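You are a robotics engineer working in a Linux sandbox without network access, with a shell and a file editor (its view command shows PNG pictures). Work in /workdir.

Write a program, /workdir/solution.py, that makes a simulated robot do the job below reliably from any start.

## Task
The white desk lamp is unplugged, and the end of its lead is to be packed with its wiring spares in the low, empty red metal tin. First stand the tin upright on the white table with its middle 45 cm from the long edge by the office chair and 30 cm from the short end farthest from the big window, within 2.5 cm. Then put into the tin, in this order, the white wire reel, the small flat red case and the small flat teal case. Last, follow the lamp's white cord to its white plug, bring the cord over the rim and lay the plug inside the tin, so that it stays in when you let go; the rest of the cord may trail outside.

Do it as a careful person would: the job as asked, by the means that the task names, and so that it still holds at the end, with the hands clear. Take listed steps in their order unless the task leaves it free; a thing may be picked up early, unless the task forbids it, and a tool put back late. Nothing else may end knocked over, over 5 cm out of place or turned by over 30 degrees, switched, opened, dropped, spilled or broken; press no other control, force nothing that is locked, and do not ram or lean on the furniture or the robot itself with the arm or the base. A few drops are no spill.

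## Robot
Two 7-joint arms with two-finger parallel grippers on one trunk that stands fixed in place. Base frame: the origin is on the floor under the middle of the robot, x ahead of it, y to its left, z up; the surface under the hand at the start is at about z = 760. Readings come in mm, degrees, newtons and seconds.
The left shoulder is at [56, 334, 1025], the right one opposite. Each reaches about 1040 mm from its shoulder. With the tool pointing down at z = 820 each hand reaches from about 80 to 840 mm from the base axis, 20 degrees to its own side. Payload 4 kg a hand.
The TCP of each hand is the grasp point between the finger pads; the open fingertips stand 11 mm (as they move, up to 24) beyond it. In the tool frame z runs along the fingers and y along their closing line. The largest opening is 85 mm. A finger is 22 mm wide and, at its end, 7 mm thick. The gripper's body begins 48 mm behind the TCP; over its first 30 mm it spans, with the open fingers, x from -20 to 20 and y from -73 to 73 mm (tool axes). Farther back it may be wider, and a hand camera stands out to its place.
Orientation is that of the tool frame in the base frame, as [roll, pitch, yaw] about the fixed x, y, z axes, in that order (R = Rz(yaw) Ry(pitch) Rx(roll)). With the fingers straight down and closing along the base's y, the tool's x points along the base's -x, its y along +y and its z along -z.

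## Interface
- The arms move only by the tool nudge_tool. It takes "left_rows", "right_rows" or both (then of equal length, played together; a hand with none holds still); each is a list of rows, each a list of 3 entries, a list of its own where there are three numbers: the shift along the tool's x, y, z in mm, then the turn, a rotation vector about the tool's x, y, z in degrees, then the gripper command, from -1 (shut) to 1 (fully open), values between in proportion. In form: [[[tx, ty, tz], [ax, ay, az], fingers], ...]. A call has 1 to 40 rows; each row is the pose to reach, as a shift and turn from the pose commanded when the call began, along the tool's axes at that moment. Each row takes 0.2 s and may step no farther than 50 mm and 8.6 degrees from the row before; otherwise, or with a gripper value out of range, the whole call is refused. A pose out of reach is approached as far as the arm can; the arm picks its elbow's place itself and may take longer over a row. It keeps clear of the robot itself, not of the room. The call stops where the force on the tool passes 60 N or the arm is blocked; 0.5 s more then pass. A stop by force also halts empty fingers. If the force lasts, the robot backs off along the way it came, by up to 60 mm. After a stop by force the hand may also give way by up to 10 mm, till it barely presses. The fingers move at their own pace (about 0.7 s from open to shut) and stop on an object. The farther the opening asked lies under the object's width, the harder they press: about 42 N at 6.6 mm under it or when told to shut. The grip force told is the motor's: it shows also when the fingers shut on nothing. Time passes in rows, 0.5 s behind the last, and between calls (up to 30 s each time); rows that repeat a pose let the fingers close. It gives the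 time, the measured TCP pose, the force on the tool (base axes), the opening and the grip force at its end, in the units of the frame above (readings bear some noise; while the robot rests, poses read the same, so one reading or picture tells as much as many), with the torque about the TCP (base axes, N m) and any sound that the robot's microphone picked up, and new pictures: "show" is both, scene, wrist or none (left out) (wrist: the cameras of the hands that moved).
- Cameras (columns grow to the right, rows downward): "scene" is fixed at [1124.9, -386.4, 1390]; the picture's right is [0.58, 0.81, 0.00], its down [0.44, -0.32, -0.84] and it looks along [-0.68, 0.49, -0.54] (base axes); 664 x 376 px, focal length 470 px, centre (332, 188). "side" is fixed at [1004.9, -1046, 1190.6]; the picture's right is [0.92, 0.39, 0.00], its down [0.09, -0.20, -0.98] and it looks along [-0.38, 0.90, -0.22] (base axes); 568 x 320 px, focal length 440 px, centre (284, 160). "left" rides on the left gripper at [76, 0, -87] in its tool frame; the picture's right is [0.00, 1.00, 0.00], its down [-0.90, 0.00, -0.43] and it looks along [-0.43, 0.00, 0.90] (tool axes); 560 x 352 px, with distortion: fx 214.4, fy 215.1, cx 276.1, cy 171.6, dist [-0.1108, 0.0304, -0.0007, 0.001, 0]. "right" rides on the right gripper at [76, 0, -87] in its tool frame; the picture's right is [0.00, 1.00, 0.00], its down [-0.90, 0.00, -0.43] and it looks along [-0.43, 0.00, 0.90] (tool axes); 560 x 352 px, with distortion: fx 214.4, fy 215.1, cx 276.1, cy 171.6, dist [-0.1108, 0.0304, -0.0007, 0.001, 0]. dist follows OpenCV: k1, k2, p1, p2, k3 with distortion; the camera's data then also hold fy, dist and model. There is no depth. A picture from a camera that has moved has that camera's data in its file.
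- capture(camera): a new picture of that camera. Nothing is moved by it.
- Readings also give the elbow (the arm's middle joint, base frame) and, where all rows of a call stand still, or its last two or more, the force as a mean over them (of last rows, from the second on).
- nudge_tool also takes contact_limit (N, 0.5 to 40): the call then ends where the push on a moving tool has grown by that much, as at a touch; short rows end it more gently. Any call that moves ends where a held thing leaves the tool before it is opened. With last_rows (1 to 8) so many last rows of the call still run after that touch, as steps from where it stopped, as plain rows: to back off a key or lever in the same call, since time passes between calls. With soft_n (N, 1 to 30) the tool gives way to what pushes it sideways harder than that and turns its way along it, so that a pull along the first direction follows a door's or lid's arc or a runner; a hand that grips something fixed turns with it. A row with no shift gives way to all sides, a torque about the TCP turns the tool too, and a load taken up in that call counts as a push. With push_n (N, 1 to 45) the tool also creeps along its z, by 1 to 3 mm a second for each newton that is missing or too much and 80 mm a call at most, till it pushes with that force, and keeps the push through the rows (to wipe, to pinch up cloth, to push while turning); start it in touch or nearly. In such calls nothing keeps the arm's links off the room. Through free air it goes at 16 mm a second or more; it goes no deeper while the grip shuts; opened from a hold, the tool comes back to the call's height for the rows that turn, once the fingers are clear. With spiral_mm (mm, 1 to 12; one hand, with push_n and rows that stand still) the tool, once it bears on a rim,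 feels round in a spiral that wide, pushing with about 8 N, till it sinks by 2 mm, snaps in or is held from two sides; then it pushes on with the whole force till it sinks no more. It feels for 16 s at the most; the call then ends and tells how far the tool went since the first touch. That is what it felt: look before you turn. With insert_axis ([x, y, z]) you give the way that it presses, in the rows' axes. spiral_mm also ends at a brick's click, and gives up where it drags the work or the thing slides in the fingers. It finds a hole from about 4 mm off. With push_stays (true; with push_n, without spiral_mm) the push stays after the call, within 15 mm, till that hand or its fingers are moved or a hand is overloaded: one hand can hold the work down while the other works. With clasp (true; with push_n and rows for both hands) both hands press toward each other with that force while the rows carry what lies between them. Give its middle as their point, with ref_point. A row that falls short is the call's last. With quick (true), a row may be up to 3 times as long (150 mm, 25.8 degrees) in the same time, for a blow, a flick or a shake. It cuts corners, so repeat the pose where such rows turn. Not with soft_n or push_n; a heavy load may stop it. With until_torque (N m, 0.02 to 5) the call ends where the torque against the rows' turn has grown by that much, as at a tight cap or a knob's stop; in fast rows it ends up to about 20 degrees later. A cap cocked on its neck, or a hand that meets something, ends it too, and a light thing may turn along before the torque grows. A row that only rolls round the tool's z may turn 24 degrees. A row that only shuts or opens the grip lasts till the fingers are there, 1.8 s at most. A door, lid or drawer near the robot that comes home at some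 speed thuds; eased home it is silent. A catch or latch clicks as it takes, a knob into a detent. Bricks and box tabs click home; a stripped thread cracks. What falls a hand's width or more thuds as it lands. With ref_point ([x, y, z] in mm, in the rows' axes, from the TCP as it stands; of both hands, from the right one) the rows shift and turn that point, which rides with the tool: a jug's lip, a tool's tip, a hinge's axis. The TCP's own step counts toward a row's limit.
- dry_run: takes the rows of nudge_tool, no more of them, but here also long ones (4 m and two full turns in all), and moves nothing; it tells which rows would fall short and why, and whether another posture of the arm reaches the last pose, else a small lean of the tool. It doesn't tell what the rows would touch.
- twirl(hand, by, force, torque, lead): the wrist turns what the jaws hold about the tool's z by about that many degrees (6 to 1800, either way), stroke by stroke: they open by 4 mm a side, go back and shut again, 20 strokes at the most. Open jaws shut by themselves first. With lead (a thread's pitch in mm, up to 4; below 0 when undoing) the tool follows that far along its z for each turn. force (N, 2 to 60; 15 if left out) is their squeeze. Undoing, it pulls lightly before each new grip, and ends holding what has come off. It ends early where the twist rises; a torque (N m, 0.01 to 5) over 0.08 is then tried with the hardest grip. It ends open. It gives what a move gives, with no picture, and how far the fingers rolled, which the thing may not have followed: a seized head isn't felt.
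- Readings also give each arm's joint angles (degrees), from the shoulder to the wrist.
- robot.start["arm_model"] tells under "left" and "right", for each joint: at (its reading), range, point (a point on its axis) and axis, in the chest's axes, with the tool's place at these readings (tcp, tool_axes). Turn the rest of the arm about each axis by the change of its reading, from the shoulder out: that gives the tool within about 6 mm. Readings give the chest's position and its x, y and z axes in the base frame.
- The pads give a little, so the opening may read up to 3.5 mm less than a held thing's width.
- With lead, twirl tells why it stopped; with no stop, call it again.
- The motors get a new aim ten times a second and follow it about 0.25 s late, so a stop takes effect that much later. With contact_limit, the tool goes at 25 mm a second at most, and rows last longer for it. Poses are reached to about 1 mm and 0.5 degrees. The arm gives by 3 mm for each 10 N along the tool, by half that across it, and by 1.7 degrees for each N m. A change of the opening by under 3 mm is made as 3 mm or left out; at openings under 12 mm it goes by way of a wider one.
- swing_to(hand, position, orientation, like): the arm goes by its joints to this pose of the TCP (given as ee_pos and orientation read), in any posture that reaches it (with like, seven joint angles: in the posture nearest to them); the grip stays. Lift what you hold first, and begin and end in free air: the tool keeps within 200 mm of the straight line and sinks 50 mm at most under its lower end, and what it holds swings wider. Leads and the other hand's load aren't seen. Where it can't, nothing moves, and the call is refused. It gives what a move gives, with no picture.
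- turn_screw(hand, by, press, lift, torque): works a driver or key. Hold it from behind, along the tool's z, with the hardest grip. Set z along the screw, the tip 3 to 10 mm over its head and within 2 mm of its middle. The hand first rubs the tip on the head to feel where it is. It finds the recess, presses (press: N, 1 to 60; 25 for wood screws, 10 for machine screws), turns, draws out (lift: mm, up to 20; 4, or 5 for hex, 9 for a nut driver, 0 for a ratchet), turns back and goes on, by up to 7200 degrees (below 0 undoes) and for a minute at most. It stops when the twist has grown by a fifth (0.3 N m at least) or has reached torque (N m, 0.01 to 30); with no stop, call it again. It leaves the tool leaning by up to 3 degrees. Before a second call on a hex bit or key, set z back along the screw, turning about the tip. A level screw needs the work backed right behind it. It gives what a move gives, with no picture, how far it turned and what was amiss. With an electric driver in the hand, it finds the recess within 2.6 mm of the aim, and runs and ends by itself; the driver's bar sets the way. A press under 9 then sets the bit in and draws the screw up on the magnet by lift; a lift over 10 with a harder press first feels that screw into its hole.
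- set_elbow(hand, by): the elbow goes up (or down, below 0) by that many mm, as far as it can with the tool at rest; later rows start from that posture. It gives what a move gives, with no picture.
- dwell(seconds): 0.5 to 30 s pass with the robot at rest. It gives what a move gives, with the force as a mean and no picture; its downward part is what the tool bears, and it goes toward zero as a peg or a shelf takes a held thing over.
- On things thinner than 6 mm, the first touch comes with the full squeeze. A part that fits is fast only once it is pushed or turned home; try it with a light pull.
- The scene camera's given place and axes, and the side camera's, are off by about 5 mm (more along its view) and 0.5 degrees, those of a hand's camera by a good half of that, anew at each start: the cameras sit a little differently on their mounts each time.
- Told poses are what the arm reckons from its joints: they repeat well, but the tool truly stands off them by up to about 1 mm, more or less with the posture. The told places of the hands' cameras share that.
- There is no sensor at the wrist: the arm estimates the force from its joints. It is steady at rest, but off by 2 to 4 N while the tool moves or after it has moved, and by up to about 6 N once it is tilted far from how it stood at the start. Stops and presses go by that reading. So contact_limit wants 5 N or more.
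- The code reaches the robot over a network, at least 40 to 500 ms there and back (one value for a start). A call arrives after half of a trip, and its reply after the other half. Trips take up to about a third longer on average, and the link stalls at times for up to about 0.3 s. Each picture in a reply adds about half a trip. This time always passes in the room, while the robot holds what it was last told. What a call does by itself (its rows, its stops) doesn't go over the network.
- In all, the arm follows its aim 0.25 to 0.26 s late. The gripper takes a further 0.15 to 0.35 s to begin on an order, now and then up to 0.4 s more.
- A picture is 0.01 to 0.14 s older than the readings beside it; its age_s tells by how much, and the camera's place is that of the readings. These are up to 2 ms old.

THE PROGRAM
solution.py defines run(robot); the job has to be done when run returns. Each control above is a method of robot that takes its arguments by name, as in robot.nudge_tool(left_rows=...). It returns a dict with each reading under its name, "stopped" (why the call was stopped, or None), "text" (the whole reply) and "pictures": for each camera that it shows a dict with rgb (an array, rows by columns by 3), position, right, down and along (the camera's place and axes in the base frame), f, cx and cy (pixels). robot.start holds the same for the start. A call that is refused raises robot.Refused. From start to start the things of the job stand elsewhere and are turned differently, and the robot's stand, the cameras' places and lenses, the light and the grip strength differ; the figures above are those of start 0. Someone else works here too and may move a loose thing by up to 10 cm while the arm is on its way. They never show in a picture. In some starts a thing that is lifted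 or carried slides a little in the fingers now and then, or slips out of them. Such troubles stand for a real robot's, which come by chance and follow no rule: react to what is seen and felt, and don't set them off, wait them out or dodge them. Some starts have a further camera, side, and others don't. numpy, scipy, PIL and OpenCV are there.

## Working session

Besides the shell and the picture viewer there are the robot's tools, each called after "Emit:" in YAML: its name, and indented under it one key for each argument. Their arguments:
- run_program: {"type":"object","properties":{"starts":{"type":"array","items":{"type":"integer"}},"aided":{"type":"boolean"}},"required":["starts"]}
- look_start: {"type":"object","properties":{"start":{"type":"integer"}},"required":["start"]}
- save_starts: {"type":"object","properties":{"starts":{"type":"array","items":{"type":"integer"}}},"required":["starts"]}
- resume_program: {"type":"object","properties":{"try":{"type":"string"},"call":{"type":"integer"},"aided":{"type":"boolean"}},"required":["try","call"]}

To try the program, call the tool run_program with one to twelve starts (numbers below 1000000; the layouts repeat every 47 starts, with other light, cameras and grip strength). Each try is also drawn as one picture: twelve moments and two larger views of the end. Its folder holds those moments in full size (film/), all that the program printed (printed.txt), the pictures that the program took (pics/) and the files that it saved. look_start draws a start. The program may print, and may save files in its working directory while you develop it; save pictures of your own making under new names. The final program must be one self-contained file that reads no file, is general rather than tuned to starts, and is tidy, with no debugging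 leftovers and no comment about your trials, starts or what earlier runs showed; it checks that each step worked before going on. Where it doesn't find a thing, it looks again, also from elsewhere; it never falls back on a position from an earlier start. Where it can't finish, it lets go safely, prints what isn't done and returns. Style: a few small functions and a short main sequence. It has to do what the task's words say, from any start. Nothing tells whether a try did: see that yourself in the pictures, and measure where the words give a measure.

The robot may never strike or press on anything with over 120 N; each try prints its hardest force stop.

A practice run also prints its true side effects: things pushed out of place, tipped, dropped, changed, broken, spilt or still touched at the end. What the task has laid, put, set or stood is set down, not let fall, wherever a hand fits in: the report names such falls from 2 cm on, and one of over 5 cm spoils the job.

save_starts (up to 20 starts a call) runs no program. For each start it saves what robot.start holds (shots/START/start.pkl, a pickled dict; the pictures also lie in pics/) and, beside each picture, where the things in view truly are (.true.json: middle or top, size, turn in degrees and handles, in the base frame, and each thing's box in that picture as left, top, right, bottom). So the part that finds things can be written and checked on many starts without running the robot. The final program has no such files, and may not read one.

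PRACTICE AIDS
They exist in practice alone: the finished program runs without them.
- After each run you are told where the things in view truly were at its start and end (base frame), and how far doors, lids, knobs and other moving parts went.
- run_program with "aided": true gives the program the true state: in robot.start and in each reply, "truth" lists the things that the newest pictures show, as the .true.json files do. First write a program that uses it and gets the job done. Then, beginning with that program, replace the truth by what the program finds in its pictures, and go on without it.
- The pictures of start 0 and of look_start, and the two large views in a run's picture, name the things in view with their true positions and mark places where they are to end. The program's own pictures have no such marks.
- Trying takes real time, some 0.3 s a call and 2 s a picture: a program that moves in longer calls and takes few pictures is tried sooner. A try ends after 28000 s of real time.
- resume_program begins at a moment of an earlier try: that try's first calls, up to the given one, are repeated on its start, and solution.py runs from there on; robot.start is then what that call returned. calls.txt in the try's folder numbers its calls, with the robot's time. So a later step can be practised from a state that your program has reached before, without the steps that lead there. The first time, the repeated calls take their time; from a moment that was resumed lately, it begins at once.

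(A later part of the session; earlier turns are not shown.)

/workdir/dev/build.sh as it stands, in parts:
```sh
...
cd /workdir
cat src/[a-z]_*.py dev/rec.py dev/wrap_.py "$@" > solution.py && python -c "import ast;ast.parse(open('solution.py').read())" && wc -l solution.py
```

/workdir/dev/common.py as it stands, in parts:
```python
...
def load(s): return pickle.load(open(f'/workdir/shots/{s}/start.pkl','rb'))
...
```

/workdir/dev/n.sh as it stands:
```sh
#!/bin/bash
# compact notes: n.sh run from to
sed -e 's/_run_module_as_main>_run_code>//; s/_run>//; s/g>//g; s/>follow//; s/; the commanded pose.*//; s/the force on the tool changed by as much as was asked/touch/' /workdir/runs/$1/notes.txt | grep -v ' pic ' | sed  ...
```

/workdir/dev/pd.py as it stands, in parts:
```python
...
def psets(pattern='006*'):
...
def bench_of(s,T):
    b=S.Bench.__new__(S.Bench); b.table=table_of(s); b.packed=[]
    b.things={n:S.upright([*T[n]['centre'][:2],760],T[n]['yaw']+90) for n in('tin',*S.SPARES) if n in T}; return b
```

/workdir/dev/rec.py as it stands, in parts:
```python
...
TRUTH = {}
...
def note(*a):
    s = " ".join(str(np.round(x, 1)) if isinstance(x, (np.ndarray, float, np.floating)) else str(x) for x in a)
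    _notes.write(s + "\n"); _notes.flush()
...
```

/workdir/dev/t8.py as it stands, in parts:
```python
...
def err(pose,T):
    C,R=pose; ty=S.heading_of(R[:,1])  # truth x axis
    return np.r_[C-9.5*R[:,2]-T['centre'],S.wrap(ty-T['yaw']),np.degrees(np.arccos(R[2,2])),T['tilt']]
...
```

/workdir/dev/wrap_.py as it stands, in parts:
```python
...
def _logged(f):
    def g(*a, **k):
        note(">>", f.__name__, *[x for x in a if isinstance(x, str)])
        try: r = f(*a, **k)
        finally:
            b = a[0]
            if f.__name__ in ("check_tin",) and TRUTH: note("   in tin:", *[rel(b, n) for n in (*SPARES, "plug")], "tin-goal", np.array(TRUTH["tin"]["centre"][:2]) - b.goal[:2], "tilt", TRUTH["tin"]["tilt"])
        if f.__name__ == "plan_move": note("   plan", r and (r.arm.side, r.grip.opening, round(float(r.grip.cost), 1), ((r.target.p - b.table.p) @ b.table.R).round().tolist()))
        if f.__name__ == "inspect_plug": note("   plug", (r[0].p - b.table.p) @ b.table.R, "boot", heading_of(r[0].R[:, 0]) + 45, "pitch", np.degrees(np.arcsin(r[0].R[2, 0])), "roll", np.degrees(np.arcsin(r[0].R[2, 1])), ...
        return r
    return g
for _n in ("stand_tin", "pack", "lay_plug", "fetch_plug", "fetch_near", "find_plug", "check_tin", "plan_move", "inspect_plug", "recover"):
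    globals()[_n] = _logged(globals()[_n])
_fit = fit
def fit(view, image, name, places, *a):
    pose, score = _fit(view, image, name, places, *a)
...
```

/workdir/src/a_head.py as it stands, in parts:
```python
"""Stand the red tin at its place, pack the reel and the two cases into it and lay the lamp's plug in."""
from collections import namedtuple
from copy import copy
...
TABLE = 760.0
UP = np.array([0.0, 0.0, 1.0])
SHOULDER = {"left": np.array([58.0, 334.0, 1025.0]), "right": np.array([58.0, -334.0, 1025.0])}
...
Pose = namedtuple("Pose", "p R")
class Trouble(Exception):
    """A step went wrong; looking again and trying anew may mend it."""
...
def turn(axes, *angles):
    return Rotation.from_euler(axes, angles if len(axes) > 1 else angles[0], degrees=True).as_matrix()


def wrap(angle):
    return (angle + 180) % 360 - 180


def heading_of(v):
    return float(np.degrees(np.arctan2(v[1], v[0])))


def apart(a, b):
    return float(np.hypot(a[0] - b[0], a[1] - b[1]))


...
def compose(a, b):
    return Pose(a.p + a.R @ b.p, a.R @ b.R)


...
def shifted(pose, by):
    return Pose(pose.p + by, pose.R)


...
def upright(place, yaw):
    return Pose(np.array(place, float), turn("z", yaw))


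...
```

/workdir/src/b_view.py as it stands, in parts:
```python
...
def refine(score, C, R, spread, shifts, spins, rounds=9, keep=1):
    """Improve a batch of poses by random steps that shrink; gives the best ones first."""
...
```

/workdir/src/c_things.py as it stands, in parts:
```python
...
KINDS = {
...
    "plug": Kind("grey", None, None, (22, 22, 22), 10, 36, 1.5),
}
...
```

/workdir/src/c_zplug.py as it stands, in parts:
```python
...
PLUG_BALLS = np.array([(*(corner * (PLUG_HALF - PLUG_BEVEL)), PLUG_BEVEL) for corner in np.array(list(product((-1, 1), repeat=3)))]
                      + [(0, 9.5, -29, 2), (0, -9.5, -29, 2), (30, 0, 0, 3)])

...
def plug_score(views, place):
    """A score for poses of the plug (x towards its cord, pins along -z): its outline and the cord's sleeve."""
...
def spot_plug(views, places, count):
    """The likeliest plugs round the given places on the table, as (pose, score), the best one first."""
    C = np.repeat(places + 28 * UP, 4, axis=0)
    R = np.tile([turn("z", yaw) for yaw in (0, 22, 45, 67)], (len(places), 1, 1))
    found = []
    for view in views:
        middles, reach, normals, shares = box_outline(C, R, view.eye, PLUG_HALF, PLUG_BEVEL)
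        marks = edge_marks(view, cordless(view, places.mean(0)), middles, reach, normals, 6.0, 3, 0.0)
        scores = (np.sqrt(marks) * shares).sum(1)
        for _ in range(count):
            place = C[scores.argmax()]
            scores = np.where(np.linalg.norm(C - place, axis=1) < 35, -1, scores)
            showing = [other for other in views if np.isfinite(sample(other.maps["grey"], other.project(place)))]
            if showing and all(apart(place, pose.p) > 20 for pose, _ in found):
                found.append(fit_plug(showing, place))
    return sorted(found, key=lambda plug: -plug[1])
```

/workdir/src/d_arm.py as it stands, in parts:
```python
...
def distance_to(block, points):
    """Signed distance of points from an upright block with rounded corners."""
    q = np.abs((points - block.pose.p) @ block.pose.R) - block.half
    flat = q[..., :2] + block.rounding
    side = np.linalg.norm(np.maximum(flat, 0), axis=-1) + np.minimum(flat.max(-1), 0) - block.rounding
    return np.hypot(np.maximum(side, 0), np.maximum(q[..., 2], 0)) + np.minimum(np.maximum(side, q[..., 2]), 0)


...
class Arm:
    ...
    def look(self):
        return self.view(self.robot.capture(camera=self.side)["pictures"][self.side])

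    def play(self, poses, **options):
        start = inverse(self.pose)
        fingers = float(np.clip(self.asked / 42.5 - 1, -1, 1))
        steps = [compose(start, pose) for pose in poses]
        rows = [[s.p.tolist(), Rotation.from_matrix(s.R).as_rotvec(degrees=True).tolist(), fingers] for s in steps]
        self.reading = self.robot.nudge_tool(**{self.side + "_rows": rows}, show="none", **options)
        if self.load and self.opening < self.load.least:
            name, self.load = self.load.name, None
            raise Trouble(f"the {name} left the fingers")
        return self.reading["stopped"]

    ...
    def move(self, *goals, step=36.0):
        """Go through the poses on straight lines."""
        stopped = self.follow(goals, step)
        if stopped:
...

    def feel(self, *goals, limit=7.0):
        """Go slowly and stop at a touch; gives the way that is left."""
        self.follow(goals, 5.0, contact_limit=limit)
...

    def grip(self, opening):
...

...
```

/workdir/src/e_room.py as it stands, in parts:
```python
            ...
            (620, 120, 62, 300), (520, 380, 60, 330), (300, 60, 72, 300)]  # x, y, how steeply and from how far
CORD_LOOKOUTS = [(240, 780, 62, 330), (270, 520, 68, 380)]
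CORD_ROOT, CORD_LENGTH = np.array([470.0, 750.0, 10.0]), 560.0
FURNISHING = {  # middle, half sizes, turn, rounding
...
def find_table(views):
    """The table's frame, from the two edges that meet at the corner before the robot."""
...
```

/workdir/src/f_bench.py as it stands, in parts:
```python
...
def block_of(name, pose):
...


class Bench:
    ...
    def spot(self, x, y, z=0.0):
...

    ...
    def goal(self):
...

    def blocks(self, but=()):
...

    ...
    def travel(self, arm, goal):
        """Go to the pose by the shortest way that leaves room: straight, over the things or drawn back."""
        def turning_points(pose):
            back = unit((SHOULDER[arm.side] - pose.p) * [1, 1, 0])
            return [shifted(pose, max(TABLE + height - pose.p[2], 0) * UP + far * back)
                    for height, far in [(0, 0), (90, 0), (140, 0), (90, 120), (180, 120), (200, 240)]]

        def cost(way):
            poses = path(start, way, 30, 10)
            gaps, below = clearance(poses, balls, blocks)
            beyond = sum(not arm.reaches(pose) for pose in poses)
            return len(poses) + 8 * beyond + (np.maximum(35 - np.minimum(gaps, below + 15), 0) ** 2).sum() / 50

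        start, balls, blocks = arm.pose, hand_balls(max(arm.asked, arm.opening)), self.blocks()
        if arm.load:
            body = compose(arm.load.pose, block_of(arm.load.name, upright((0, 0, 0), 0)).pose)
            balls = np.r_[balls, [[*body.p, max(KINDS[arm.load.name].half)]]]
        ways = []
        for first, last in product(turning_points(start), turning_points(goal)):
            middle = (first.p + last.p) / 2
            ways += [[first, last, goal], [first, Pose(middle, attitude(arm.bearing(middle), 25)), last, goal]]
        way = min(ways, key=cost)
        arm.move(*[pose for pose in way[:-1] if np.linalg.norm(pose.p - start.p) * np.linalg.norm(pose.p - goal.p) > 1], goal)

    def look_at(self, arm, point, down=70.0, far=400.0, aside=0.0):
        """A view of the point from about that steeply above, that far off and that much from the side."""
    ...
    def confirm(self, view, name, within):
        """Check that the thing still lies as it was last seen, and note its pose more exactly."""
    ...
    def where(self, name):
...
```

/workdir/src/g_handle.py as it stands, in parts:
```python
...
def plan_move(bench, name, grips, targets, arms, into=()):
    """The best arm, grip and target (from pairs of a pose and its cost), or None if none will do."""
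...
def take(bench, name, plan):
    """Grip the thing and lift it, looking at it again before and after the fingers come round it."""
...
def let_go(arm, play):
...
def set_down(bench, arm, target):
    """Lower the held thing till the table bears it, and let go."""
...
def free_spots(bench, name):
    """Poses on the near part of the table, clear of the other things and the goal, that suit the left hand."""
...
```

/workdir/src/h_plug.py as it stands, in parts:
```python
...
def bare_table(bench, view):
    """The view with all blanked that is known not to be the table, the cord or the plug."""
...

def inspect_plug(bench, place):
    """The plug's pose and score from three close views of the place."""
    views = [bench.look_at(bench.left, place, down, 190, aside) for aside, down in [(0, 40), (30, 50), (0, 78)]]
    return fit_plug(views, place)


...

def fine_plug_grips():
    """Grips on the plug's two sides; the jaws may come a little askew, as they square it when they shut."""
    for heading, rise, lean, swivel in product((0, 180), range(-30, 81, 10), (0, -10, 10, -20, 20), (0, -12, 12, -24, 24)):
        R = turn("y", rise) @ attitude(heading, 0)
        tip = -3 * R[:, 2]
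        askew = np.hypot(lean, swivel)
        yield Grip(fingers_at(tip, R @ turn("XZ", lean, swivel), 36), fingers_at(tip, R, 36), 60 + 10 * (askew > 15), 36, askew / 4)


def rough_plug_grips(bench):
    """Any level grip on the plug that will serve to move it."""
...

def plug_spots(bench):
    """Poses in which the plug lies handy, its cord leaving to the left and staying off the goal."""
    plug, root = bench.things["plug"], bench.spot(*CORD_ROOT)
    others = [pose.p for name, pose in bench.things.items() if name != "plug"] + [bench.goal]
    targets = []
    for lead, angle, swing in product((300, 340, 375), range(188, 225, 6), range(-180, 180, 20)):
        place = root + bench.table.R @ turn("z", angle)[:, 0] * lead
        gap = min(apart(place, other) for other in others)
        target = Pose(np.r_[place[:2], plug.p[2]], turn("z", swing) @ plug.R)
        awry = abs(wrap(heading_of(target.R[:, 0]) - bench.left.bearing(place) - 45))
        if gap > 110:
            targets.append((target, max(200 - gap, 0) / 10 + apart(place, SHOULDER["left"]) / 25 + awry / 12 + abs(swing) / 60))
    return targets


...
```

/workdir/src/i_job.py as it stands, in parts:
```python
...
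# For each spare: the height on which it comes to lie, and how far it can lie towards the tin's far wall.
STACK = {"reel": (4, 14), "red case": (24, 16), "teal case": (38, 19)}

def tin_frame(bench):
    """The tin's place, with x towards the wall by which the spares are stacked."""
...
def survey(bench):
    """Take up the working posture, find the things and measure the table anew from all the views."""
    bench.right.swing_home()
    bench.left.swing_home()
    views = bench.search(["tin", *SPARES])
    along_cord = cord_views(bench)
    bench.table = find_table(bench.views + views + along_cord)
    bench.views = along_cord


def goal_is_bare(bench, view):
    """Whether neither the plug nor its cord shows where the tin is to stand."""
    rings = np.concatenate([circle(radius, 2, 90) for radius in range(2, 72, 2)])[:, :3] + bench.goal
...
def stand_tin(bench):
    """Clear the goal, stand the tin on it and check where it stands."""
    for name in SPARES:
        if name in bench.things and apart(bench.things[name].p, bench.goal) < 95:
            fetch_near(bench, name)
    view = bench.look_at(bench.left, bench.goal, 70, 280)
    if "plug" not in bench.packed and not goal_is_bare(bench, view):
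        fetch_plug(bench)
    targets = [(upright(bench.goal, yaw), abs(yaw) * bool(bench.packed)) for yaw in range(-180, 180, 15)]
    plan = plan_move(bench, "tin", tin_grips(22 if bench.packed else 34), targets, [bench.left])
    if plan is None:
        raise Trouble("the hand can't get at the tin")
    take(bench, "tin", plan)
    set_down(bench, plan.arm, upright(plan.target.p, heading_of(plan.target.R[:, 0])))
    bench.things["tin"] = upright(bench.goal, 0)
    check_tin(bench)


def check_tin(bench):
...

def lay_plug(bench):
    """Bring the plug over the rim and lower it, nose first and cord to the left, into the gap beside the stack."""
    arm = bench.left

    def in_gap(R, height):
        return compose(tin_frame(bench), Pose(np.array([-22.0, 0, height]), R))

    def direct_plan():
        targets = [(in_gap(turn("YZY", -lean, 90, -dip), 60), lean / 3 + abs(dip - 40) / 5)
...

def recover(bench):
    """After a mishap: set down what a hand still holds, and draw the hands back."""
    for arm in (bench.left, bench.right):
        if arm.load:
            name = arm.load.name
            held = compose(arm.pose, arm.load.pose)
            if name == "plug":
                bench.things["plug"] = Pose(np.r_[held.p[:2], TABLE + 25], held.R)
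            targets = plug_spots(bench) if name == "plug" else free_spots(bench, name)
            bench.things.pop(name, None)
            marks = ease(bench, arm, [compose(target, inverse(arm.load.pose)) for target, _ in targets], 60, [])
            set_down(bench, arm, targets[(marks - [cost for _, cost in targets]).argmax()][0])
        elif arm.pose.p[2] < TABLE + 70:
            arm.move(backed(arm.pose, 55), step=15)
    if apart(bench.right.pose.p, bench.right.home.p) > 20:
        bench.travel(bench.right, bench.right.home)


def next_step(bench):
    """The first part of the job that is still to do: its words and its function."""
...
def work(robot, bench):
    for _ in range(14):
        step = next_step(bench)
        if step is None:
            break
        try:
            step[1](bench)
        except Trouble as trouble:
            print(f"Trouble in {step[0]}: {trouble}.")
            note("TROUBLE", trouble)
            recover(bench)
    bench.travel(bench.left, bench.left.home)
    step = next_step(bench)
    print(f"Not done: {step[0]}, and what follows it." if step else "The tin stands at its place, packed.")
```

View /workdir/tmp/a.png

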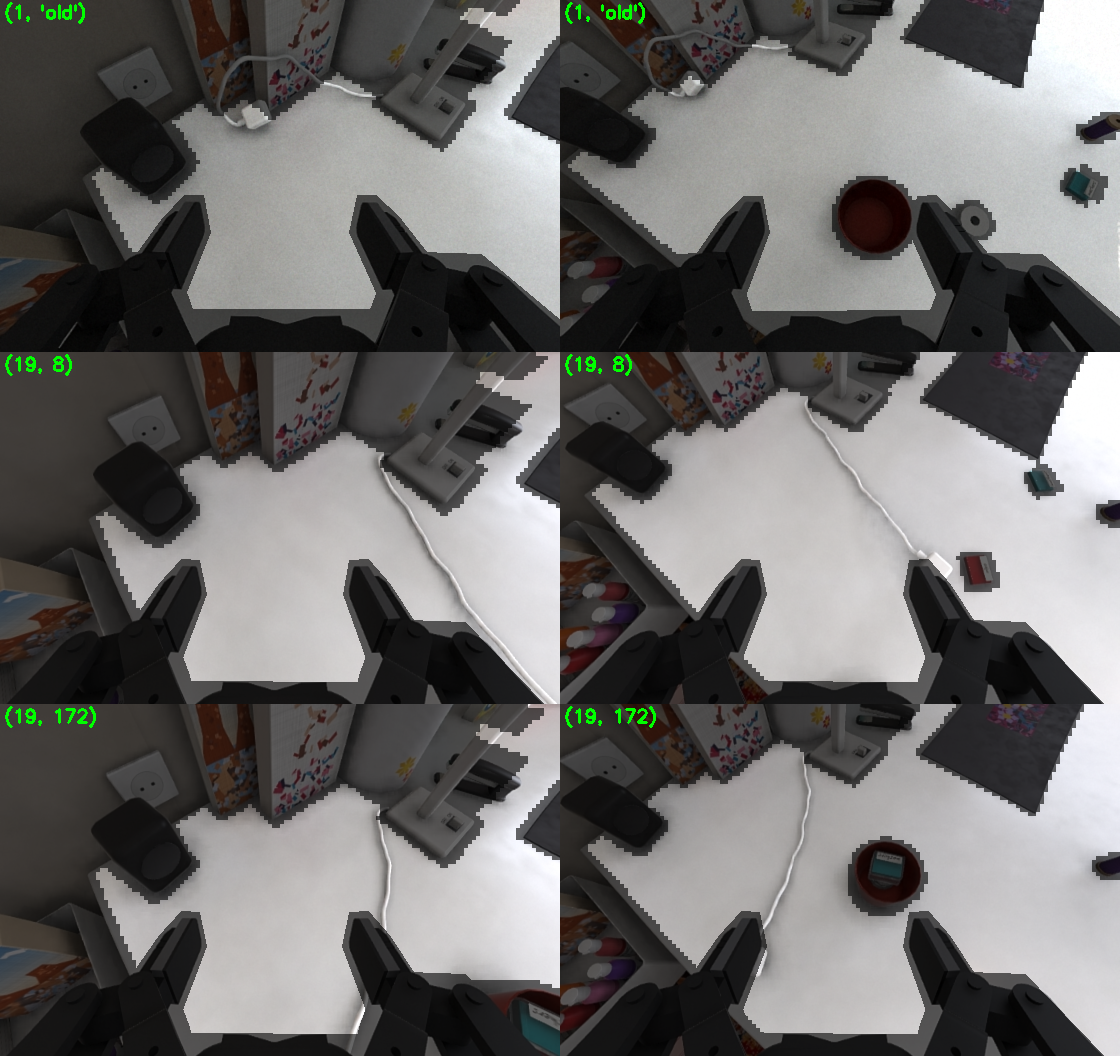

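```bash
cd /workdir && dev/n.sh 006_start19 | grep -B3 "isn't as it was" | grep -E "fit|TROUBLE" | cut -c1-150; python - <<'E'
def sub(path,a,b):
    s=open(path).read(); assert a in s,(path,a); open(path,'w').write(s.replace(a,b))
sub('src/d_arm.py','''        if self.load and self.opening < self.load.least:''','''        if self.load and (self.opening < self.load.least or "left the tool" in (self.reading["stopped"] or "")):''')
sub('src/c_zplug.py','(30, 0, 0, 3)])','(30, 0, 2.5, 4), (45, 0, 2.5, 2)])')
sub('src/c_zplug.py','6.0, 3, 0.0)','5.0, 3, 0.25)')
sub('src/c_things.py','10, 36, 1.5)','10, 36, 1.2)')
sub('src/e_room.py','CORD_LOOKOUTS = [(240, 780, 62, 330), (270, 520, 68, 380)]','CORD_LOOKOUTS = [(240, 760, 62, 330), (320, 430, 68, 360), (130, 470, 70, 330)]')
sub('src/e_room.py','np.array([470.0, 750.0, 10.0]), 560.0','np.array([480.0, 760.0, 0.0]), 560.0')
sub('src/f_bench.py','''            body = compose(arm.load.pose, block_of(arm.load.name, upright((0, 0, 0), 0)).pose)
            balls = np.r_[balls, [[*body.p, max(KINDS[arm.load.name].half)]]]
''','''            body = block_of(arm.load.name, upright((0, 0, 0), 0))
            corners = body.pose.p + (body.half - body.half[2]) * list(product((-1, 1), (-1, 1), [0]))
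            balls = np.r_[balls, np.c_[arm.load.pose.p + corners @ arm.load.pose.R.T, [body.half[2]] * 4]]
''')
sub('src/f_bench.py','np.maximum(35 - np.minimum(gaps, below + 15), 0) ** 2).sum() / 50','np.maximum(30 - np.minimum(gaps, below + 10), 0) ** 2).sum() / 30')
s=open('src/h_plug.py').read()
a=s.index('def inspect_plug('); b=s.index('def fine_plug_grips')
s=s[:a]+'''def likely_plugs(bench, views, centre, radius):
    """The likeliest plugs that lie on the table within the radius of the centre, clear of the other things."""
    places = bench.table.p + np.array(list(product(range(10, 760, 6), range(150, 960, 6), [0]))) @ bench.table.R.T
    places = places[np.linalg.norm((places - centre)[:, :2], axis=1) < radius]
    places = places[np.min([distance_to(block, places + 20 * UP) for block in bench.blocks(["plug"])], axis=0) > 12]
    return spot_plug([bare_table(bench, view) for view in views], places, 4) if len(places) else []


def inspect_plug(bench, place):
    """Look closely round the place from three sides, and note the plug's pose if it is there."""
    bench.things["plug"] = upright(place, 0)
    views = [bench.look_at(bench.left, place, 78, 220)]
    for pose, _ in likely_plugs(bench, views, place, 130)[:1]:
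        bench.things["plug"] = pose
        views += [bench.look_at(bench.left, pose.p, down, 190, aside) for aside, down in [(30, 50), (0, 42)]]
        bench.things["plug"], score = fit_plug(views, pose.p)
        if score > KINDS["plug"].sure:
            return True
    del bench.things["plug"]
    return False


def cord_views(bench, aside=0):
    return [bench.look_at(bench.left, bench.spot(x, y), down, far, aside) for x, y, down, far in CORD_LOOKOUTS]


def find_plug(bench):
    """Look over all that the cord can reach, and take the likeliest plug that also holds up from close by."""
    for aside in (0, -25):
        for pose, _ in likely_plugs(bench, cord_views(bench, aside), bench.spot(*CORD_ROOT), CORD_LENGTH)[:2]:
            if inspect_plug(bench, pose.p):
                return


def fresh_plug(bench):
    """The plug's pose, as seen just now."""
    if "plug" in bench.things:
        inspect_plug(bench, bench.things["plug"].p)
    return bench.where("plug")


def confirm_plug(bench, view, name, within):
    before = bench.things[name]
    C, R, scores = refine(plug_score([view], before.p), np.tile(before.p, (4, 1)), np.tile(before.R, (4, 1, 1)), 2.0, np.eye(3)[:2], UP[None])
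    note("confirm_plug", scores[0], C[0] - before.p)
    if scores[0] < 0.7 * KINDS[name].sure or apart(C[0], before.p) > within + 3:
        raise Trouble("the plug isn't as it was last seen")


def cord_strain(bench, plug, target):
    """By how many degrees the plug at the target is turned against its springy cord, which swings about the lamp."""
    root = bench.spot(*CORD_ROOT)
    swing = heading_of(target.p - root) - heading_of(plug.p - root)
    return abs(wrap(heading_of(target.R[:, 0]) - heading_of(plug.R[:, 0]) - swing))


'''+s[b:]
a=s.index('def plug_spots(')
s=s[:a]+'''def plug_spots(bench, plug):
    """Poses in which the plug lies handy, with its cord at ease and off the goal."""
    root = bench.spot(*CORD_ROOT)
    others = [pose.p for name, pose in bench.things.items() if name != "plug"] + [bench.goal]
    lead, targets = np.clip(apart(plug.p, root) + 15, 310, 430), []
    for angle, swing in product(range(185, 222, 4), range(-180, 180, 12)):
        place = root + bench.table.R @ turn("z", angle)[:, 0] * lead
        gap = min(apart(place, other) for other in others)
        target = Pose(np.r_[place[:2], plug.p[2]], turn("z", swing) @ plug.R)
        if gap > 110:
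            targets.append((target, max(190 - gap, 0) / 5 + apart(place, SHOULDER["left"]) / 15 + cord_strain(bench, plug, target) / 8))
    return targets


def fetch_plug(bench):
    """Bring the plug into the open, beside the goal."""
    plan = plan_move(bench, "plug", rough_plug_grips(bench), plug_spots(bench, bench.things["plug"]), [bench.left])
    if plan is None:
        raise Trouble("the hand can't get at the plug")
    take(bench, "plug", plan)
    set_down(bench, plan.arm, plan.target)
'''
open('src/h_plug.py','w').write(s)

s=open('src/i_job.py').read()
s=s.replace('"reel": (4, 14), "red case": (24, 16), "teal case": (38, 19)','"reel": (4, 14), "red case": (24, 14.5), "teal case": (38, 17)')
s=s.replace('''    along_cord = cord_views(bench)
    bench.table = find_table(bench.views + views + along_cord)
    bench.views = along_cord
''','''    along_cord = cord_views(bench)
    bench.table = find_table(bench.views + views + along_cord)
    for pose, score in likely_plugs(bench, along_cord, bench.spot(*CORD_ROOT), CORD_LENGTH)[:1]:
        note("survey plug", (pose.p - bench.table.p) @ bench.table.R, score * 100)
        if score > KINDS["plug"].sure:
            bench.things["plug"] = pose
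''')
s=s.replace('''    view = bench.look_at(bench.left, bench.goal, 70, 280)
    if "plug" not in bench.packed and not goal_is_bare(bench, view):
        fetch_plug(bench)
''','''    for _ in range(2 * ("plug" not in bench.packed)):
        if apart(bench.where("plug").p, bench.goal) > 150 and goal_is_bare(bench, bench.look_at(bench.left, bench.goal, 70, 280)):
            break
        fresh_plug(bench)
        fetch_plug(bench)
''')
a=s.index('def lay_plug('); b=s.index('def recover(')
s=s[:a]+'''def plug_berths(bench, plug):
    """Poses of the plug in the gap beside the stack, nose down and square to the gap, each with its cost."""
    pitch, berths = np.degrees(np.arcsin(plug.R[2, 0])), []
    for yaw, x, y, leans, dips in [(90, -22, -3, (8, 12, 16, 20), (10, 20, 30, 40, 50)), (-90, -22, 3, (8, 12, 16, 20), (10, 20, 30, 40, 50)),
                                   (0, -25, 0, [0], (5, 15, 25)), (180, -24, 0, [0], (25, 35, 45))]:
        for lean, dip in product(leans, dips):
            target = compose(tin_frame(bench), Pose(np.array([x, y, 60.0]), turn("YZY", -lean, yaw, -dip)))
            berths.append((target, cord_strain(bench, plug, target) / 8 + max(lean - 8, 0) / 3 + abs(dip - max(pitch, 25)) / 6))
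    return berths


def lay_plug(bench):
    """Bring the plug over the rim and lower it into the gap beside the stack."""
    def direct_plan():
        return plan_move(bench, "plug", fine_plug_grips(), plug_berths(bench, fresh_plug(bench)), [arm], ["tin"])

    def over_berth(height):
        return compose(shifted(plan.target, bench.things["tin"].p - tin + (height - 60) * UP), plan.grip.hold)

    arm, tin = bench.left, bench.where("tin").p
    plan = direct_plan()
    if plan is None or cord_strain(bench, bench.things["plug"], plan.target) > 80:
        fetch_plug(bench)
        plan = direct_plan()
    if plan is None:
        raise Trouble("there is no good grip on the plug")
    _R = tin_frame(bench).R.T @ plan.target.R
    note("berth yaw", heading_of(_R[:, 0]), "dip", np.degrees(np.arcsin(_R[2, 0])), "lean", np.degrees(np.arcsin(_R[2, 1])), "strain", cord_strain(bench, bench.things["plug"], plan.target))
    take(bench, "plug", plan)
    bench.travel(arm, over_berth(108))
    bench.confirm(arm.look(), "tin", 12)
    arm.move(over_berth(100))
    short = arm.feel(over_berth(46))
    note("short", short); arm.look()
    if short > 1.5:
        arm.move(shifted(arm.pose, 1.5 * UP))
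    let_go(arm, 12)
    check_tin(bench)
    for aside, down in [(30, 55), (-30, 55)]:
        bench.look_at(arm, plan.target.p, down, 190, aside)
    bench.packed.append("plug")


'''+s[b:]
s=s.replace('''            if name == "plug":
                bench.things["plug"] = Pose(np.r_[held.p[:2], TABLE + 25], held.R)
            targets = plug_spots(bench) if name == "plug" else free_spots(bench, name)
            bench.things.pop(name, None)
''','''            targets = plug_spots(bench, Pose(np.r_[held.p[:2], TABLE + 25], held.R)) if name == "plug" else free_spots(bench, name)
''')
s=s.replace('''    for _ in range(14):
        step = next_step(bench)
        if step is None:
            break
        try:
            step[1](bench)
        except Trouble as trouble:
            print(f"Trouble in {step[0]}: {trouble}.")
            note("TROUBLE", trouble)
            recover(bench)
''','''    tries = Counter()
    while (step := next_step(bench)) and tries[step[0]] < TRIES:
        tries[step[0]] += 1
        try:
            recover(bench)
            step[1](bench)
        except Trouble as trouble:
            print(f"Trouble in {step[0]}: {trouble}.")
            note("TROUBLE", trouble)
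''')
s=s.replace('STACK = {','TRIES = 4\nSTACK = {')
s=s.replace("elif arm.pose.p[2] < TABLE + 70:","elif arm.pose.p[2] < TABLE + 70 and arm.pose.R[2, 2] < -0.3:")
open('src/i_job.py','w').write(s)
sub('src/a_head.py','from collections import namedtuple','from collections import Counter, namedtuple')
s=open('dev/wrap_.py').read()
a=s.index('        if f.__name__ == "inspect_plug"'); b=s.index('        return r\n')
s=s[:a]+s[b:]
s=s.replace('_fit = fit\n','''_fit_plug = fit_plug
def fit_plug(views, place, *a):
    r = _fit_plug(views, place, *a)
    if sys._getframe(1).f_code.co_name == "inspect_plug":
        b = sys._getframe(1).f_locals["bench"]; t = TRUTH.get("plug")
        note("   plug", (r[0].p - b.table.p) @ b.table.R, "boot", heading_of(r[0].R[:, 0]) + 45, "pitch", np.degrees(np.arcsin(r[0].R[2, 0])), "roll", np.degrees(np.arcsin(r[0].R[2, 1])), "up", r[0].R[2, 2], "score", r[1] * 100, *(["err", r[0].p - 9.5 * r[0].R[:, 2] - t["centre"], wrap(heading_of(r[0].R[:, 1]) - t["yaw"]), "tilt", t["tilt"]] if t else []))
    return r
import sys
_fit = fit
''').replace(', "inspect_plug", "recover")',')')
open('dev/wrap_.py','w').write(s)
E
cat > dev/k.sh <<'E'
#!/bin/bash
for r in "$@"; do for d in /workdir/runs/$r; do echo "=== $(basename $d)"; /workdir/dev/n.sh $(basename $d) | grep -E '^(>> (fetch|lay|find)|   plug|TROUBLE|berth|survey plug|   in tin.*plug .-?[0-9]{1,2}, -?[0-9]{1,2},)' | cut -c1-190; done; done
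E
chmod +x dev/k.sh; dev/build.sh
cd dev && cat > t18.py <<'E'
from pd import *
far,close=psets()
S.note=lambda *a:None
for s,n,V,T in close:
    b=bench_of(s,T); c=np.array(T['plug']['centre'])
    F=S.likely_plugs(b,V[-1:],c,130); pose,sc=S.fit_plug(V,F[0][0].p)
    print(s,n,round(S.apart(F[0][0].p,c)),round(F[0][1],2),'fit',err(pose,T['plug']),'pitch',round(np.degrees(np.arcsin(pose.R[2,0]))),round(sc,2))
E
python t18.py
```

```text
TROUBLE the plug isn't as it was last seen
   fit reel 1 4 [487.5 -57.3] err [-48.5 -24.3] -0.0
   fit reel 8 117 [536.6 -34.9] err [ 0.6 -1.9] -0.0
TROUBLE the reel isn't as it was last seen
   fit red case 1 1 [585.4  35.4] err [-75.6  23.4] 143.1
   fit red case 2 103 [662.9  10.3] err [ 1.9 -1.7] -1.1
TROUBLE the red case isn't as it was last seen
1169 solution.py
0 old 3 1.94 fit [ 1.  -0.2  0.6  0.1 18.1 21. ] pitch -18 1.6
1 old 5 2.21 fit [-3.  -1.  -1.  -7.7 22.6 44. ] pitch -23 2.48
2 old 3 2.68 fit [ 3.2 -1.2  2.5 -4.1  7.1  2. ] pitch 7 2.6
3 old 10 2.26 fit [ 3.3  1.5 -2.9 -0.5 42.7 43. ] pitch 42 2.29
4 old 2 2.69 fit [ 3.1 -0.3 -0.6 -3.3  6.9  2. ] pitch 7 2.51
6 old 1 2.31 fit [ 1.8  0.2 -1.5  1.   6.7  1. ] pitch 7 1.9
7 old 0 2.26 fit [-0.  -0.4  1.7 -0.3  7.5 10. ] pitch -7 2.19
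9 old 2 2.71 fit [ 3.1  0.7 -0.2 -2.1  7.1  8. ] pitch 7 2.44
10 old 7 2.05 fit [-0.  -1.1  1.7 -2.4 31.  30. ] pitch -31 1.94
12 old 5 2.1 fit [-2.4 -1.1  3.4  6.7  4.2  1. ] pitch 3 1.97
13 old 3 2.32 fit [ 0.1 -1.3  0.3  1.2  0.2  1. ] pitch 0 2.09
14 old 8 1.84 fit [ 2.9 -0.1  0.4 -1.8 41.4 44. ] pitch 41 2.03
0 104 4 1.35 fit [-32.8  17.    3.7 139.5 166.5  21. ] pitch 13 1.31
19 42 2 2.27 fit [ 0.7 -0.5  1.3 -1.2  4.   4. ] pitch -4 1.81
19 60 4 2.31 fit [-0.2 -0.8  1.2  1.3 14.2 14. ] pitch -14 2.17
19 200 3 2.54 fit [ 1.1 -1.5 -0.5 -1.2  7.6 14. ] pitch -8 2.14
3 85 10 2.22 fit [ 2.8  0.3 -1.1  0.7 43.1 43. ] pitch 43 2.31
3 103 7 1.96 fit [ 10.2   9.2  13.6 178.9 140.2  44. ] pitch 40 1.66
```

```bash
cd /workdir; ls; wc -l src/*.py dev/*.py; cat src/a_head.py src/b_view.py src/c_things.py
```

```text
dev
pics
runs
shots
solution.py
src
start0
tmp
    84 src/a_head.py
    99 src/b_view.py
    90 src/c_things.py
   105 src/c_zplug.py
   118 src/d_arm.py
    53 src/e_room.py
   126 src/f_bench.py
   110 src/g_handle.py
   116 src/h_plug.py
   200 src/i_job.py
    18 dev/cam_.py
    63 dev/common.py
    35 dev/data.py
    35 dev/ex1.py
    29 dev/ex2.py
    64 dev/ex3.py
    20 dev/kin.py
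    66 dev/lib0.py
    28 dev/pd.py
    89 dev/plug.py
    30 dev/rec.py
     9 dev/res1.py
    10 dev/show.py
    15 dev/show1.py
     7 dev/show2.py
     9 dev/show3.py
    10 dev/show4.py
     6 dev/t1.py
    15 dev/t10.py
    32 dev/t11.py
    14 dev/t12.py
    12 dev/t13.py
    11 dev/t14.py
    12 dev/t15.py
    11 dev/t16.py
    30 dev/t17.py
     7 dev/t18.py
    12 dev/t2.py
    12 dev/t3.py
    37 dev/t4.py
    29 dev/t5.py
     9 dev/t6.py
    18 dev/t7.py
    32 dev/t8.py
    21 dev/t9.py
    47 dev/t_.py
    54 dev/table.py
    38 dev/wrap_.py
  2097 total
"""Stand the red tin at its place, pack the reel and the two cases into it and lay the lamp's plug in."""
from collections import Counter, namedtuple
from copy import copy
from itertools import product

import cv2
import numpy as np
from scipy import ndimage
from scipy.spatial.transform import Rotation

TABLE = 760.0
UP = np.array([0.0, 0.0, 1.0])
SHOULDER = {"left": np.array([58.0, 334.0, 1025.0]), "right": np.array([58.0, -334.0, 1025.0])}
CAMERA = np.array([76.0, 0.0, -87.0])
Pose = namedtuple("Pose", "p R")


class Trouble(Exception):
    """A step went wrong; looking again and trying anew may mend it."""


# ---------------------------------------------------------------- geometry

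def unit(v):
    return v / (np.linalg.norm(v, axis=-1, keepdims=True) + 1e-9)


def turn(axes, *angles):
    return Rotation.from_euler(axes, angles if len(axes) > 1 else angles[0], degrees=True).as_matrix()


def wrap(angle):
    return (angle + 180) % 360 - 180


def heading_of(v):
    return float(np.degrees(np.arctan2(v[1], v[0])))


def apart(a, b):
    return float(np.hypot(a[0] - b[0], a[1] - b[1]))


def attitude(heading, tilt, lean=0.0):
    """The tool pointing down, tilted towards the heading and leant sideways, its camera ahead."""
    return turn("ZXY", heading, lean, 180 - tilt) @ turn("z", 180)


def compose(a, b):
    return Pose(a.p + a.R @ b.p, a.R @ b.R)


def inverse(a):
    return Pose(-a.R.T @ a.p, a.R.T)


def shifted(pose, by):
    return Pose(pose.p + by, pose.R)


def backed(pose, by):
    """The tool's pose drawn back along its fingers."""
    return shifted(pose, -by * pose.R[:, 2])


def upright(place, yaw):
    return Pose(np.array(place, float), turn("z", yaw))


def between(a, b, step, angle):
    """Poses on the straight way from a to b, the last one being b."""
    spin = Rotation.from_matrix(a.R.T @ b.R).as_rotvec()
    count = int(max(np.linalg.norm(b.p - a.p) / step, np.degrees(np.linalg.norm(spin)) / angle)) + 1
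    shares = np.arange(1, count + 1) / count
    turns = Rotation.from_rotvec(shares[:, None] * spin).as_matrix()
    return [Pose(a.p + (b.p - a.p) * s, a.R @ R) for s, R in zip(shares, turns)]



def path(start, goals, step, angle):
    poses = [start]
    for goal in goals:
        poses += between(poses[-1], goal, step, angle)
    return poses[1:]

# ---------------------------------------------------------------- pictures

class View:
    """A hand camera's picture, as maps of brightness, red and teal in which the hand itself is blanked."""

    def __init__(self, picture, tool, opening, offset=np.zeros(3)):
        self.picture, self.tool = picture, tool
        self.eye = np.array(picture["position"]) + tool.R @ offset
        self.axes = np.array([picture["right"], picture["down"], picture["along"]])
        self.focal = np.array([picture["f"], picture.get("fy", picture["f"])])
        self.centre = np.array([picture["cx"], picture["cy"]])
        rgb = cv2.GaussianBlur(picture["rgb"].astype(np.float32), (0, 0), 0.7) + 8
        pale = rgb[(rgb.min(2) > 0.72 * rgb.max(2)) & (rgb.min(2) > 90) & (rgb.max(2) < 250)]
        tint = np.median(pale / pale.mean(1, keepdims=True), axis=0) if len(pale) else np.float32([1, 1, 1])
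        red, green, blue = np.log(rgb / tint).transpose(2, 0, 1)
        self.hidden = self.hand_pixels(opening)
        self.grey = np.minimum(np.minimum(red, green), blue)
        self.maps = {"grey": self.grey, "red": np.clip(red - np.maximum(green, blue) - np.abs(green - blue) / 2, 0, 0.7),
                     "teal": np.clip(np.minimum(green, blue) - red, 0, 0.5)}
        self.maps["pale"] = np.where(self.maps["red"] + self.maps["teal"] < 0.25, self.grey, np.float32(np.nan))
        self.hide(self.hidden)

    def hide(self, pixels):
        self.hidden = self.hidden | pixels
        self.maps = {name: np.where(self.hidden, np.float32(np.nan), image) for name, image in self.maps.items()}

    def without(self, tone, points):
        """A map in which the body spanned by the points is blanked."""
        image = self.maps[tone].copy()
        cv2.fillConvexPoly(image, self.hull(points), np.nan)
        return image

    def hull(self, points):
        return cv2.convexHull(np.clip(self.project(points), -3000, 3000).astype(np.int32))

    def bend(self, x, y):
        k1, k2, p1, p2, k3 = self.picture["dist"]
        r = x * x + y * y
        gain = 1 + r * (k1 + r * (k2 + r * k3))
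        return x * gain + 2 * p1 * x * y + p2 * (r + 2 * x * x), y * gain + 2 * p2 * x * y + p1 * (r + 2 * y * y)

    def project(self, points):
        local = (points - self.eye) @ self.axes.T
        depth = np.maximum(local[..., 2], 1.0)
        return np.stack(self.bend(local[..., 0] / depth, local[..., 1] / depth), -1) * self.focal + self.centre

    def on_plane(self, pixels, height):
        """Where the pixels' rays meet a level plane (behind the camera for rays that rise)."""
        seen = (pixels - self.centre) / self.focal
        true = seen
        for _ in range(20):
            true = true + seen - np.stack(self.bend(true[..., 0], true[..., 1]), -1)
        rays = true @ self.axes[:2] + self.axes[2]
        return self.eye + rays * (height - self.eye[2]) / rays[..., 2:]

    def hand_pixels(self, opening):
        tip, half = fingertip(opening), opening / 2
        pad = [(x, half + y, tip + z) for x in (-12.5, 12.5) for y, z in [(-1.5, 1.5), (9, 1.5), (12, -18), (12, -40), (-1.5, -40)]]
        link = [(x, y, z) for x in (-16, 18) for y, z in [(half - 5, tip - 43), (half + 26, tip - 46), (62, -76), (8, -76)]]
        palm = [(x, y, z) for x in (-30, 28) for y in (-30, 30) for z in (-58, -76)]
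        mask = np.zeros(self.picture["rgb"].shape[:2], np.uint8)
        for part, jaw in product((pad, link, palm), (-1, 1)):
            cv2.fillConvexPoly(mask, self.hull(self.tool.p + np.array(part) * [1, jaw, 1] @ self.tool.R.T), 1)
        return mask > 0

    def millimetres(self, point):
        """The size of a pixel at a point."""
        return np.linalg.norm(point - self.eye) / self.focal[0]


def sample(image, pixels):
    """The image's values at the pixels; NaN outside it."""
    flat = np.clip(pixels.reshape(-1, 2), -9, 9999).astype(np.float32)
    grid = np.pad(flat, [(0, -len(flat) % 1024), (0, 0)]).reshape(-1, 1024, 2)
    values = cv2.remap(image, grid, None, cv2.INTER_LINEAR, borderValue=np.nan)
    return values.ravel()[:len(flat)].reshape(pixels.shape[:-1])


def contrast(view, image, points, normals, gap):
    """By how much the image is higher just inside the edge points than just outside."""
    return sample(image, view.project(points - gap * normals)) - sample(image, view.project(points + gap * normals))


def refine(score, C, R, spread, shifts, spins, rounds=9, keep=1):
    """Improve a batch of poses by random steps that shrink; gives the best ones first."""
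    random = np.random.default_rng(0)
    for size in np.geomspace(spread, 0.5, rounds):
        steps = size * random.random((len(C), 24, 1)) * (np.arange(24) > 0)[:, None]
        moves = steps * random.normal(size=(len(C), 24, len(shifts))) @ shifts
        twists = 0.05 * steps * random.normal(size=(len(C), 24, len(spins))) @ spins
        C = (C[:, None] + moves).reshape(-1, 3)
        R = Rotation.from_rotvec(twists.reshape(-1, 3)).as_matrix() @ np.repeat(R, 24, axis=0)
        scores = score(C, R, size).reshape(-1, 24)
        order = np.argsort(-scores.max(1))[:max(keep, int(0.7 * len(scores)))]
        best = order * 24 + scores.argmax(1)[order]
        C, R, scores = C[best], R[best], scores.ravel()[best]
    return C, R, scores


# ---------------------------------------------------------------- finding the tin, the reel and the cases

def circle(radius, height, count, sense=1.0):
    """Edge points and their outward normals, as rows of six."""
    angles = np.linspace(0, 2 * np.pi, count, endpoint=False)
    out = np.c_[np.cos(angles), np.sin(angles), 0 * angles]
    return np.c_[radius * out + height * UP, sense * out]


def line(start, end, normal, count):
    return np.c_[np.linspace(start, end, count), np.tile(normal, (count, 1))]


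CASE_EDGES = np.concatenate(
    [line((17.5, -21, 7), (17.5, 21, 7), (1, 0, 0), 10), line((-3.2, -18, 14), (-3.2, 18, 14), (-1, 0, 0), 8)]
    + [line((-1, 23.4 * side, 7), (15, 23.4 * side, 7), (0, side, 0), 5) for side in (-1, 1)]
    + [line((-14, 20 * side, 14), (-6, 20 * side, 14), (0, -side, 0), 3) for side in (-1, 1)]
    + [line((-14, 23.6 * side, 7), (-6, 23.6 * side, 7), (0, side, 0), 3) for side in (-1, 1)])

Kind = namedtuple("Kind", "tone spot edges half rounding width sure")
KINDS = {
    "tin": Kind("red", (42, 64, 80, 1), circle(49.5, 60, 48), (50, 50, 30), 50, 6, 0.6),
    "reel": Kind("pale", (6, 11, 21, -1), np.r_[circle(7.3, 20, 20, -1), circle(23.8, 20, 24)], (24, 24, 10), 24, 48, 0.8),
    "red case": Kind("red", (12, 34, 42, 1), CASE_EDGES, (19, 25, 7), 2, 50, 0.63),
    "teal case": Kind("teal", (12, 34, 42, 1), CASE_EDGES, (19, 25, 7), 2, 50, 0.56),
    "plug": Kind("grey", None, None, (22, 22, 22), 10, 36, 1.2),
}
SPARES = ("reel", "red case", "teal case")


def spots(view, image, spot, height, table, area, count):
    """The places on the table where a disc stands out most from the ring round it."""
    u, v = np.meshgrid(np.arange(-40, area[0] + 40, 2.0), np.arange(-40, area[1] + 40, 2.0))
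    points = table.p + np.stack([u, v, 0 * u + height], -1) @ table.R.T
    plan = sample(image, view.project(points))
    behind = (view.eye + (points - view.eye) * (view.eye[2] - TABLE) / (view.eye[2] - TABLE - height) - table.p) @ table.R
    known = np.isfinite(plan) & (behind[..., :2].min(-1) > 4)
    disc, inner, outer, sense = spot
    radius = 2 * np.hypot(*np.mgrid[-(outer // 2):outer // 2 + 1, -(outer // 2):outer // 2 + 1])
    means = []
    for part in (radius <= disc, (radius >= inner) & (radius <= outer)):
        kernel = np.float32(part / part.sum())
        share = cv2.filter2D(np.float32(known), -1, kernel, borderType=cv2.BORDER_CONSTANT)
        total = cv2.filter2D(np.where(known, plan, np.float32(0)), -1, kernel, borderType=cv2.BORDER_CONSTANT)
        means.append(np.where(share > 0.4, total / np.maximum(share, 0.4), np.nan))
    response = np.nan_to_num(sense * (means[0] - means[1])) * (u > 0) * (v > 0) * (u < area[0]) * (v < area[1])
    peaks = (response == ndimage.maximum_filter(response, 15)) & (response > 0.03)
    return points[peaks][np.argsort(-response[peaks])[:count]] - height * UP


def edge_score(view, image, edges):
    def score(C, R, size):
        points = C[:, None] + edges[:, :3] @ R.transpose(0, 2, 1)
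        normals = edges[:, 3:] @ R.transpose(0, 2, 1)
        steps = contrast(view, image, points, normals, max(size, 1.3 * view.millimetres(C[0])))
        marks = np.sign(steps) * np.log1p(np.abs(steps) / 0.06) / 2
        return np.nansum(marks, 1) / np.maximum(np.isfinite(marks).sum(1), 0.6 * len(edges))
    return score


def fit(view, image, name, places, spread=6.0):
    """The pose near one of the places in which the thing's edges suit the picture best, and how well."""
    yaws = range(0, 360, 30) if "case" in name else [0]
    C = np.repeat(places, len(yaws), axis=0)
    R = np.array([turn("z", yaw) for yaw in yaws] * len(places))
    if "case" in name:
        C = C - 6 * R[:, :, 0]
    C, R, scores = refine(edge_score(view, image, KINDS[name].edges), C, R, spread, np.eye(3)[:2], UP[None], keep=3)
    return Pose(C[0], R[0] if "case" in name else np.eye(3)), scores[0]


def camera_offset(view, opening):
    """How far the hand's camera truly sits from its told place (tool axes), judged by the outline of the fingertips."""
    tip, half = fingertip(opening) - 1, opening / 2 + 0.7
    edges = np.concatenate([line((11, half + 1, tip), (11, half + 6, tip), (0, 0, 1), 4),
                            line((8, half, tip), (-6, half, tip), (0, -1, 0), 4),
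                            line((-11, half, tip - 3), (-11, half, tip - 30), (-1, 0, 0), 4),
                            line((11, half + 7, tip - 2), (11, half + 7, tip - 12), (0, 1, 0), 4)])
    edges = np.r_[edges, edges * [1, -1, 1, 1, -1, 1]]

    def score(C, R, size):
        points = C[:, None] + edges[:, :3] @ view.tool.R.T
        steps = contrast(view, -view.grey, points, edges[:, 3:] @ view.tool.R.T, max(size, 0.8))
        return np.sqrt(np.clip(np.nan_to_num(steps), 0, 0.8)).mean(1)

    C = view.tool.p + np.array(list(product(np.arange(-8, 8.1, 1.6), repeat=3)))
    C = C[np.argsort(-score(C, None, 1.2))[:12]]
    C, _, scores = refine(score, C, np.tile(np.eye(3), (12, 1, 1)), 1.2, np.eye(3), np.zeros((1, 3)))
    return (view.tool.p - C[0]) @ view.tool.R, scores[0]
```

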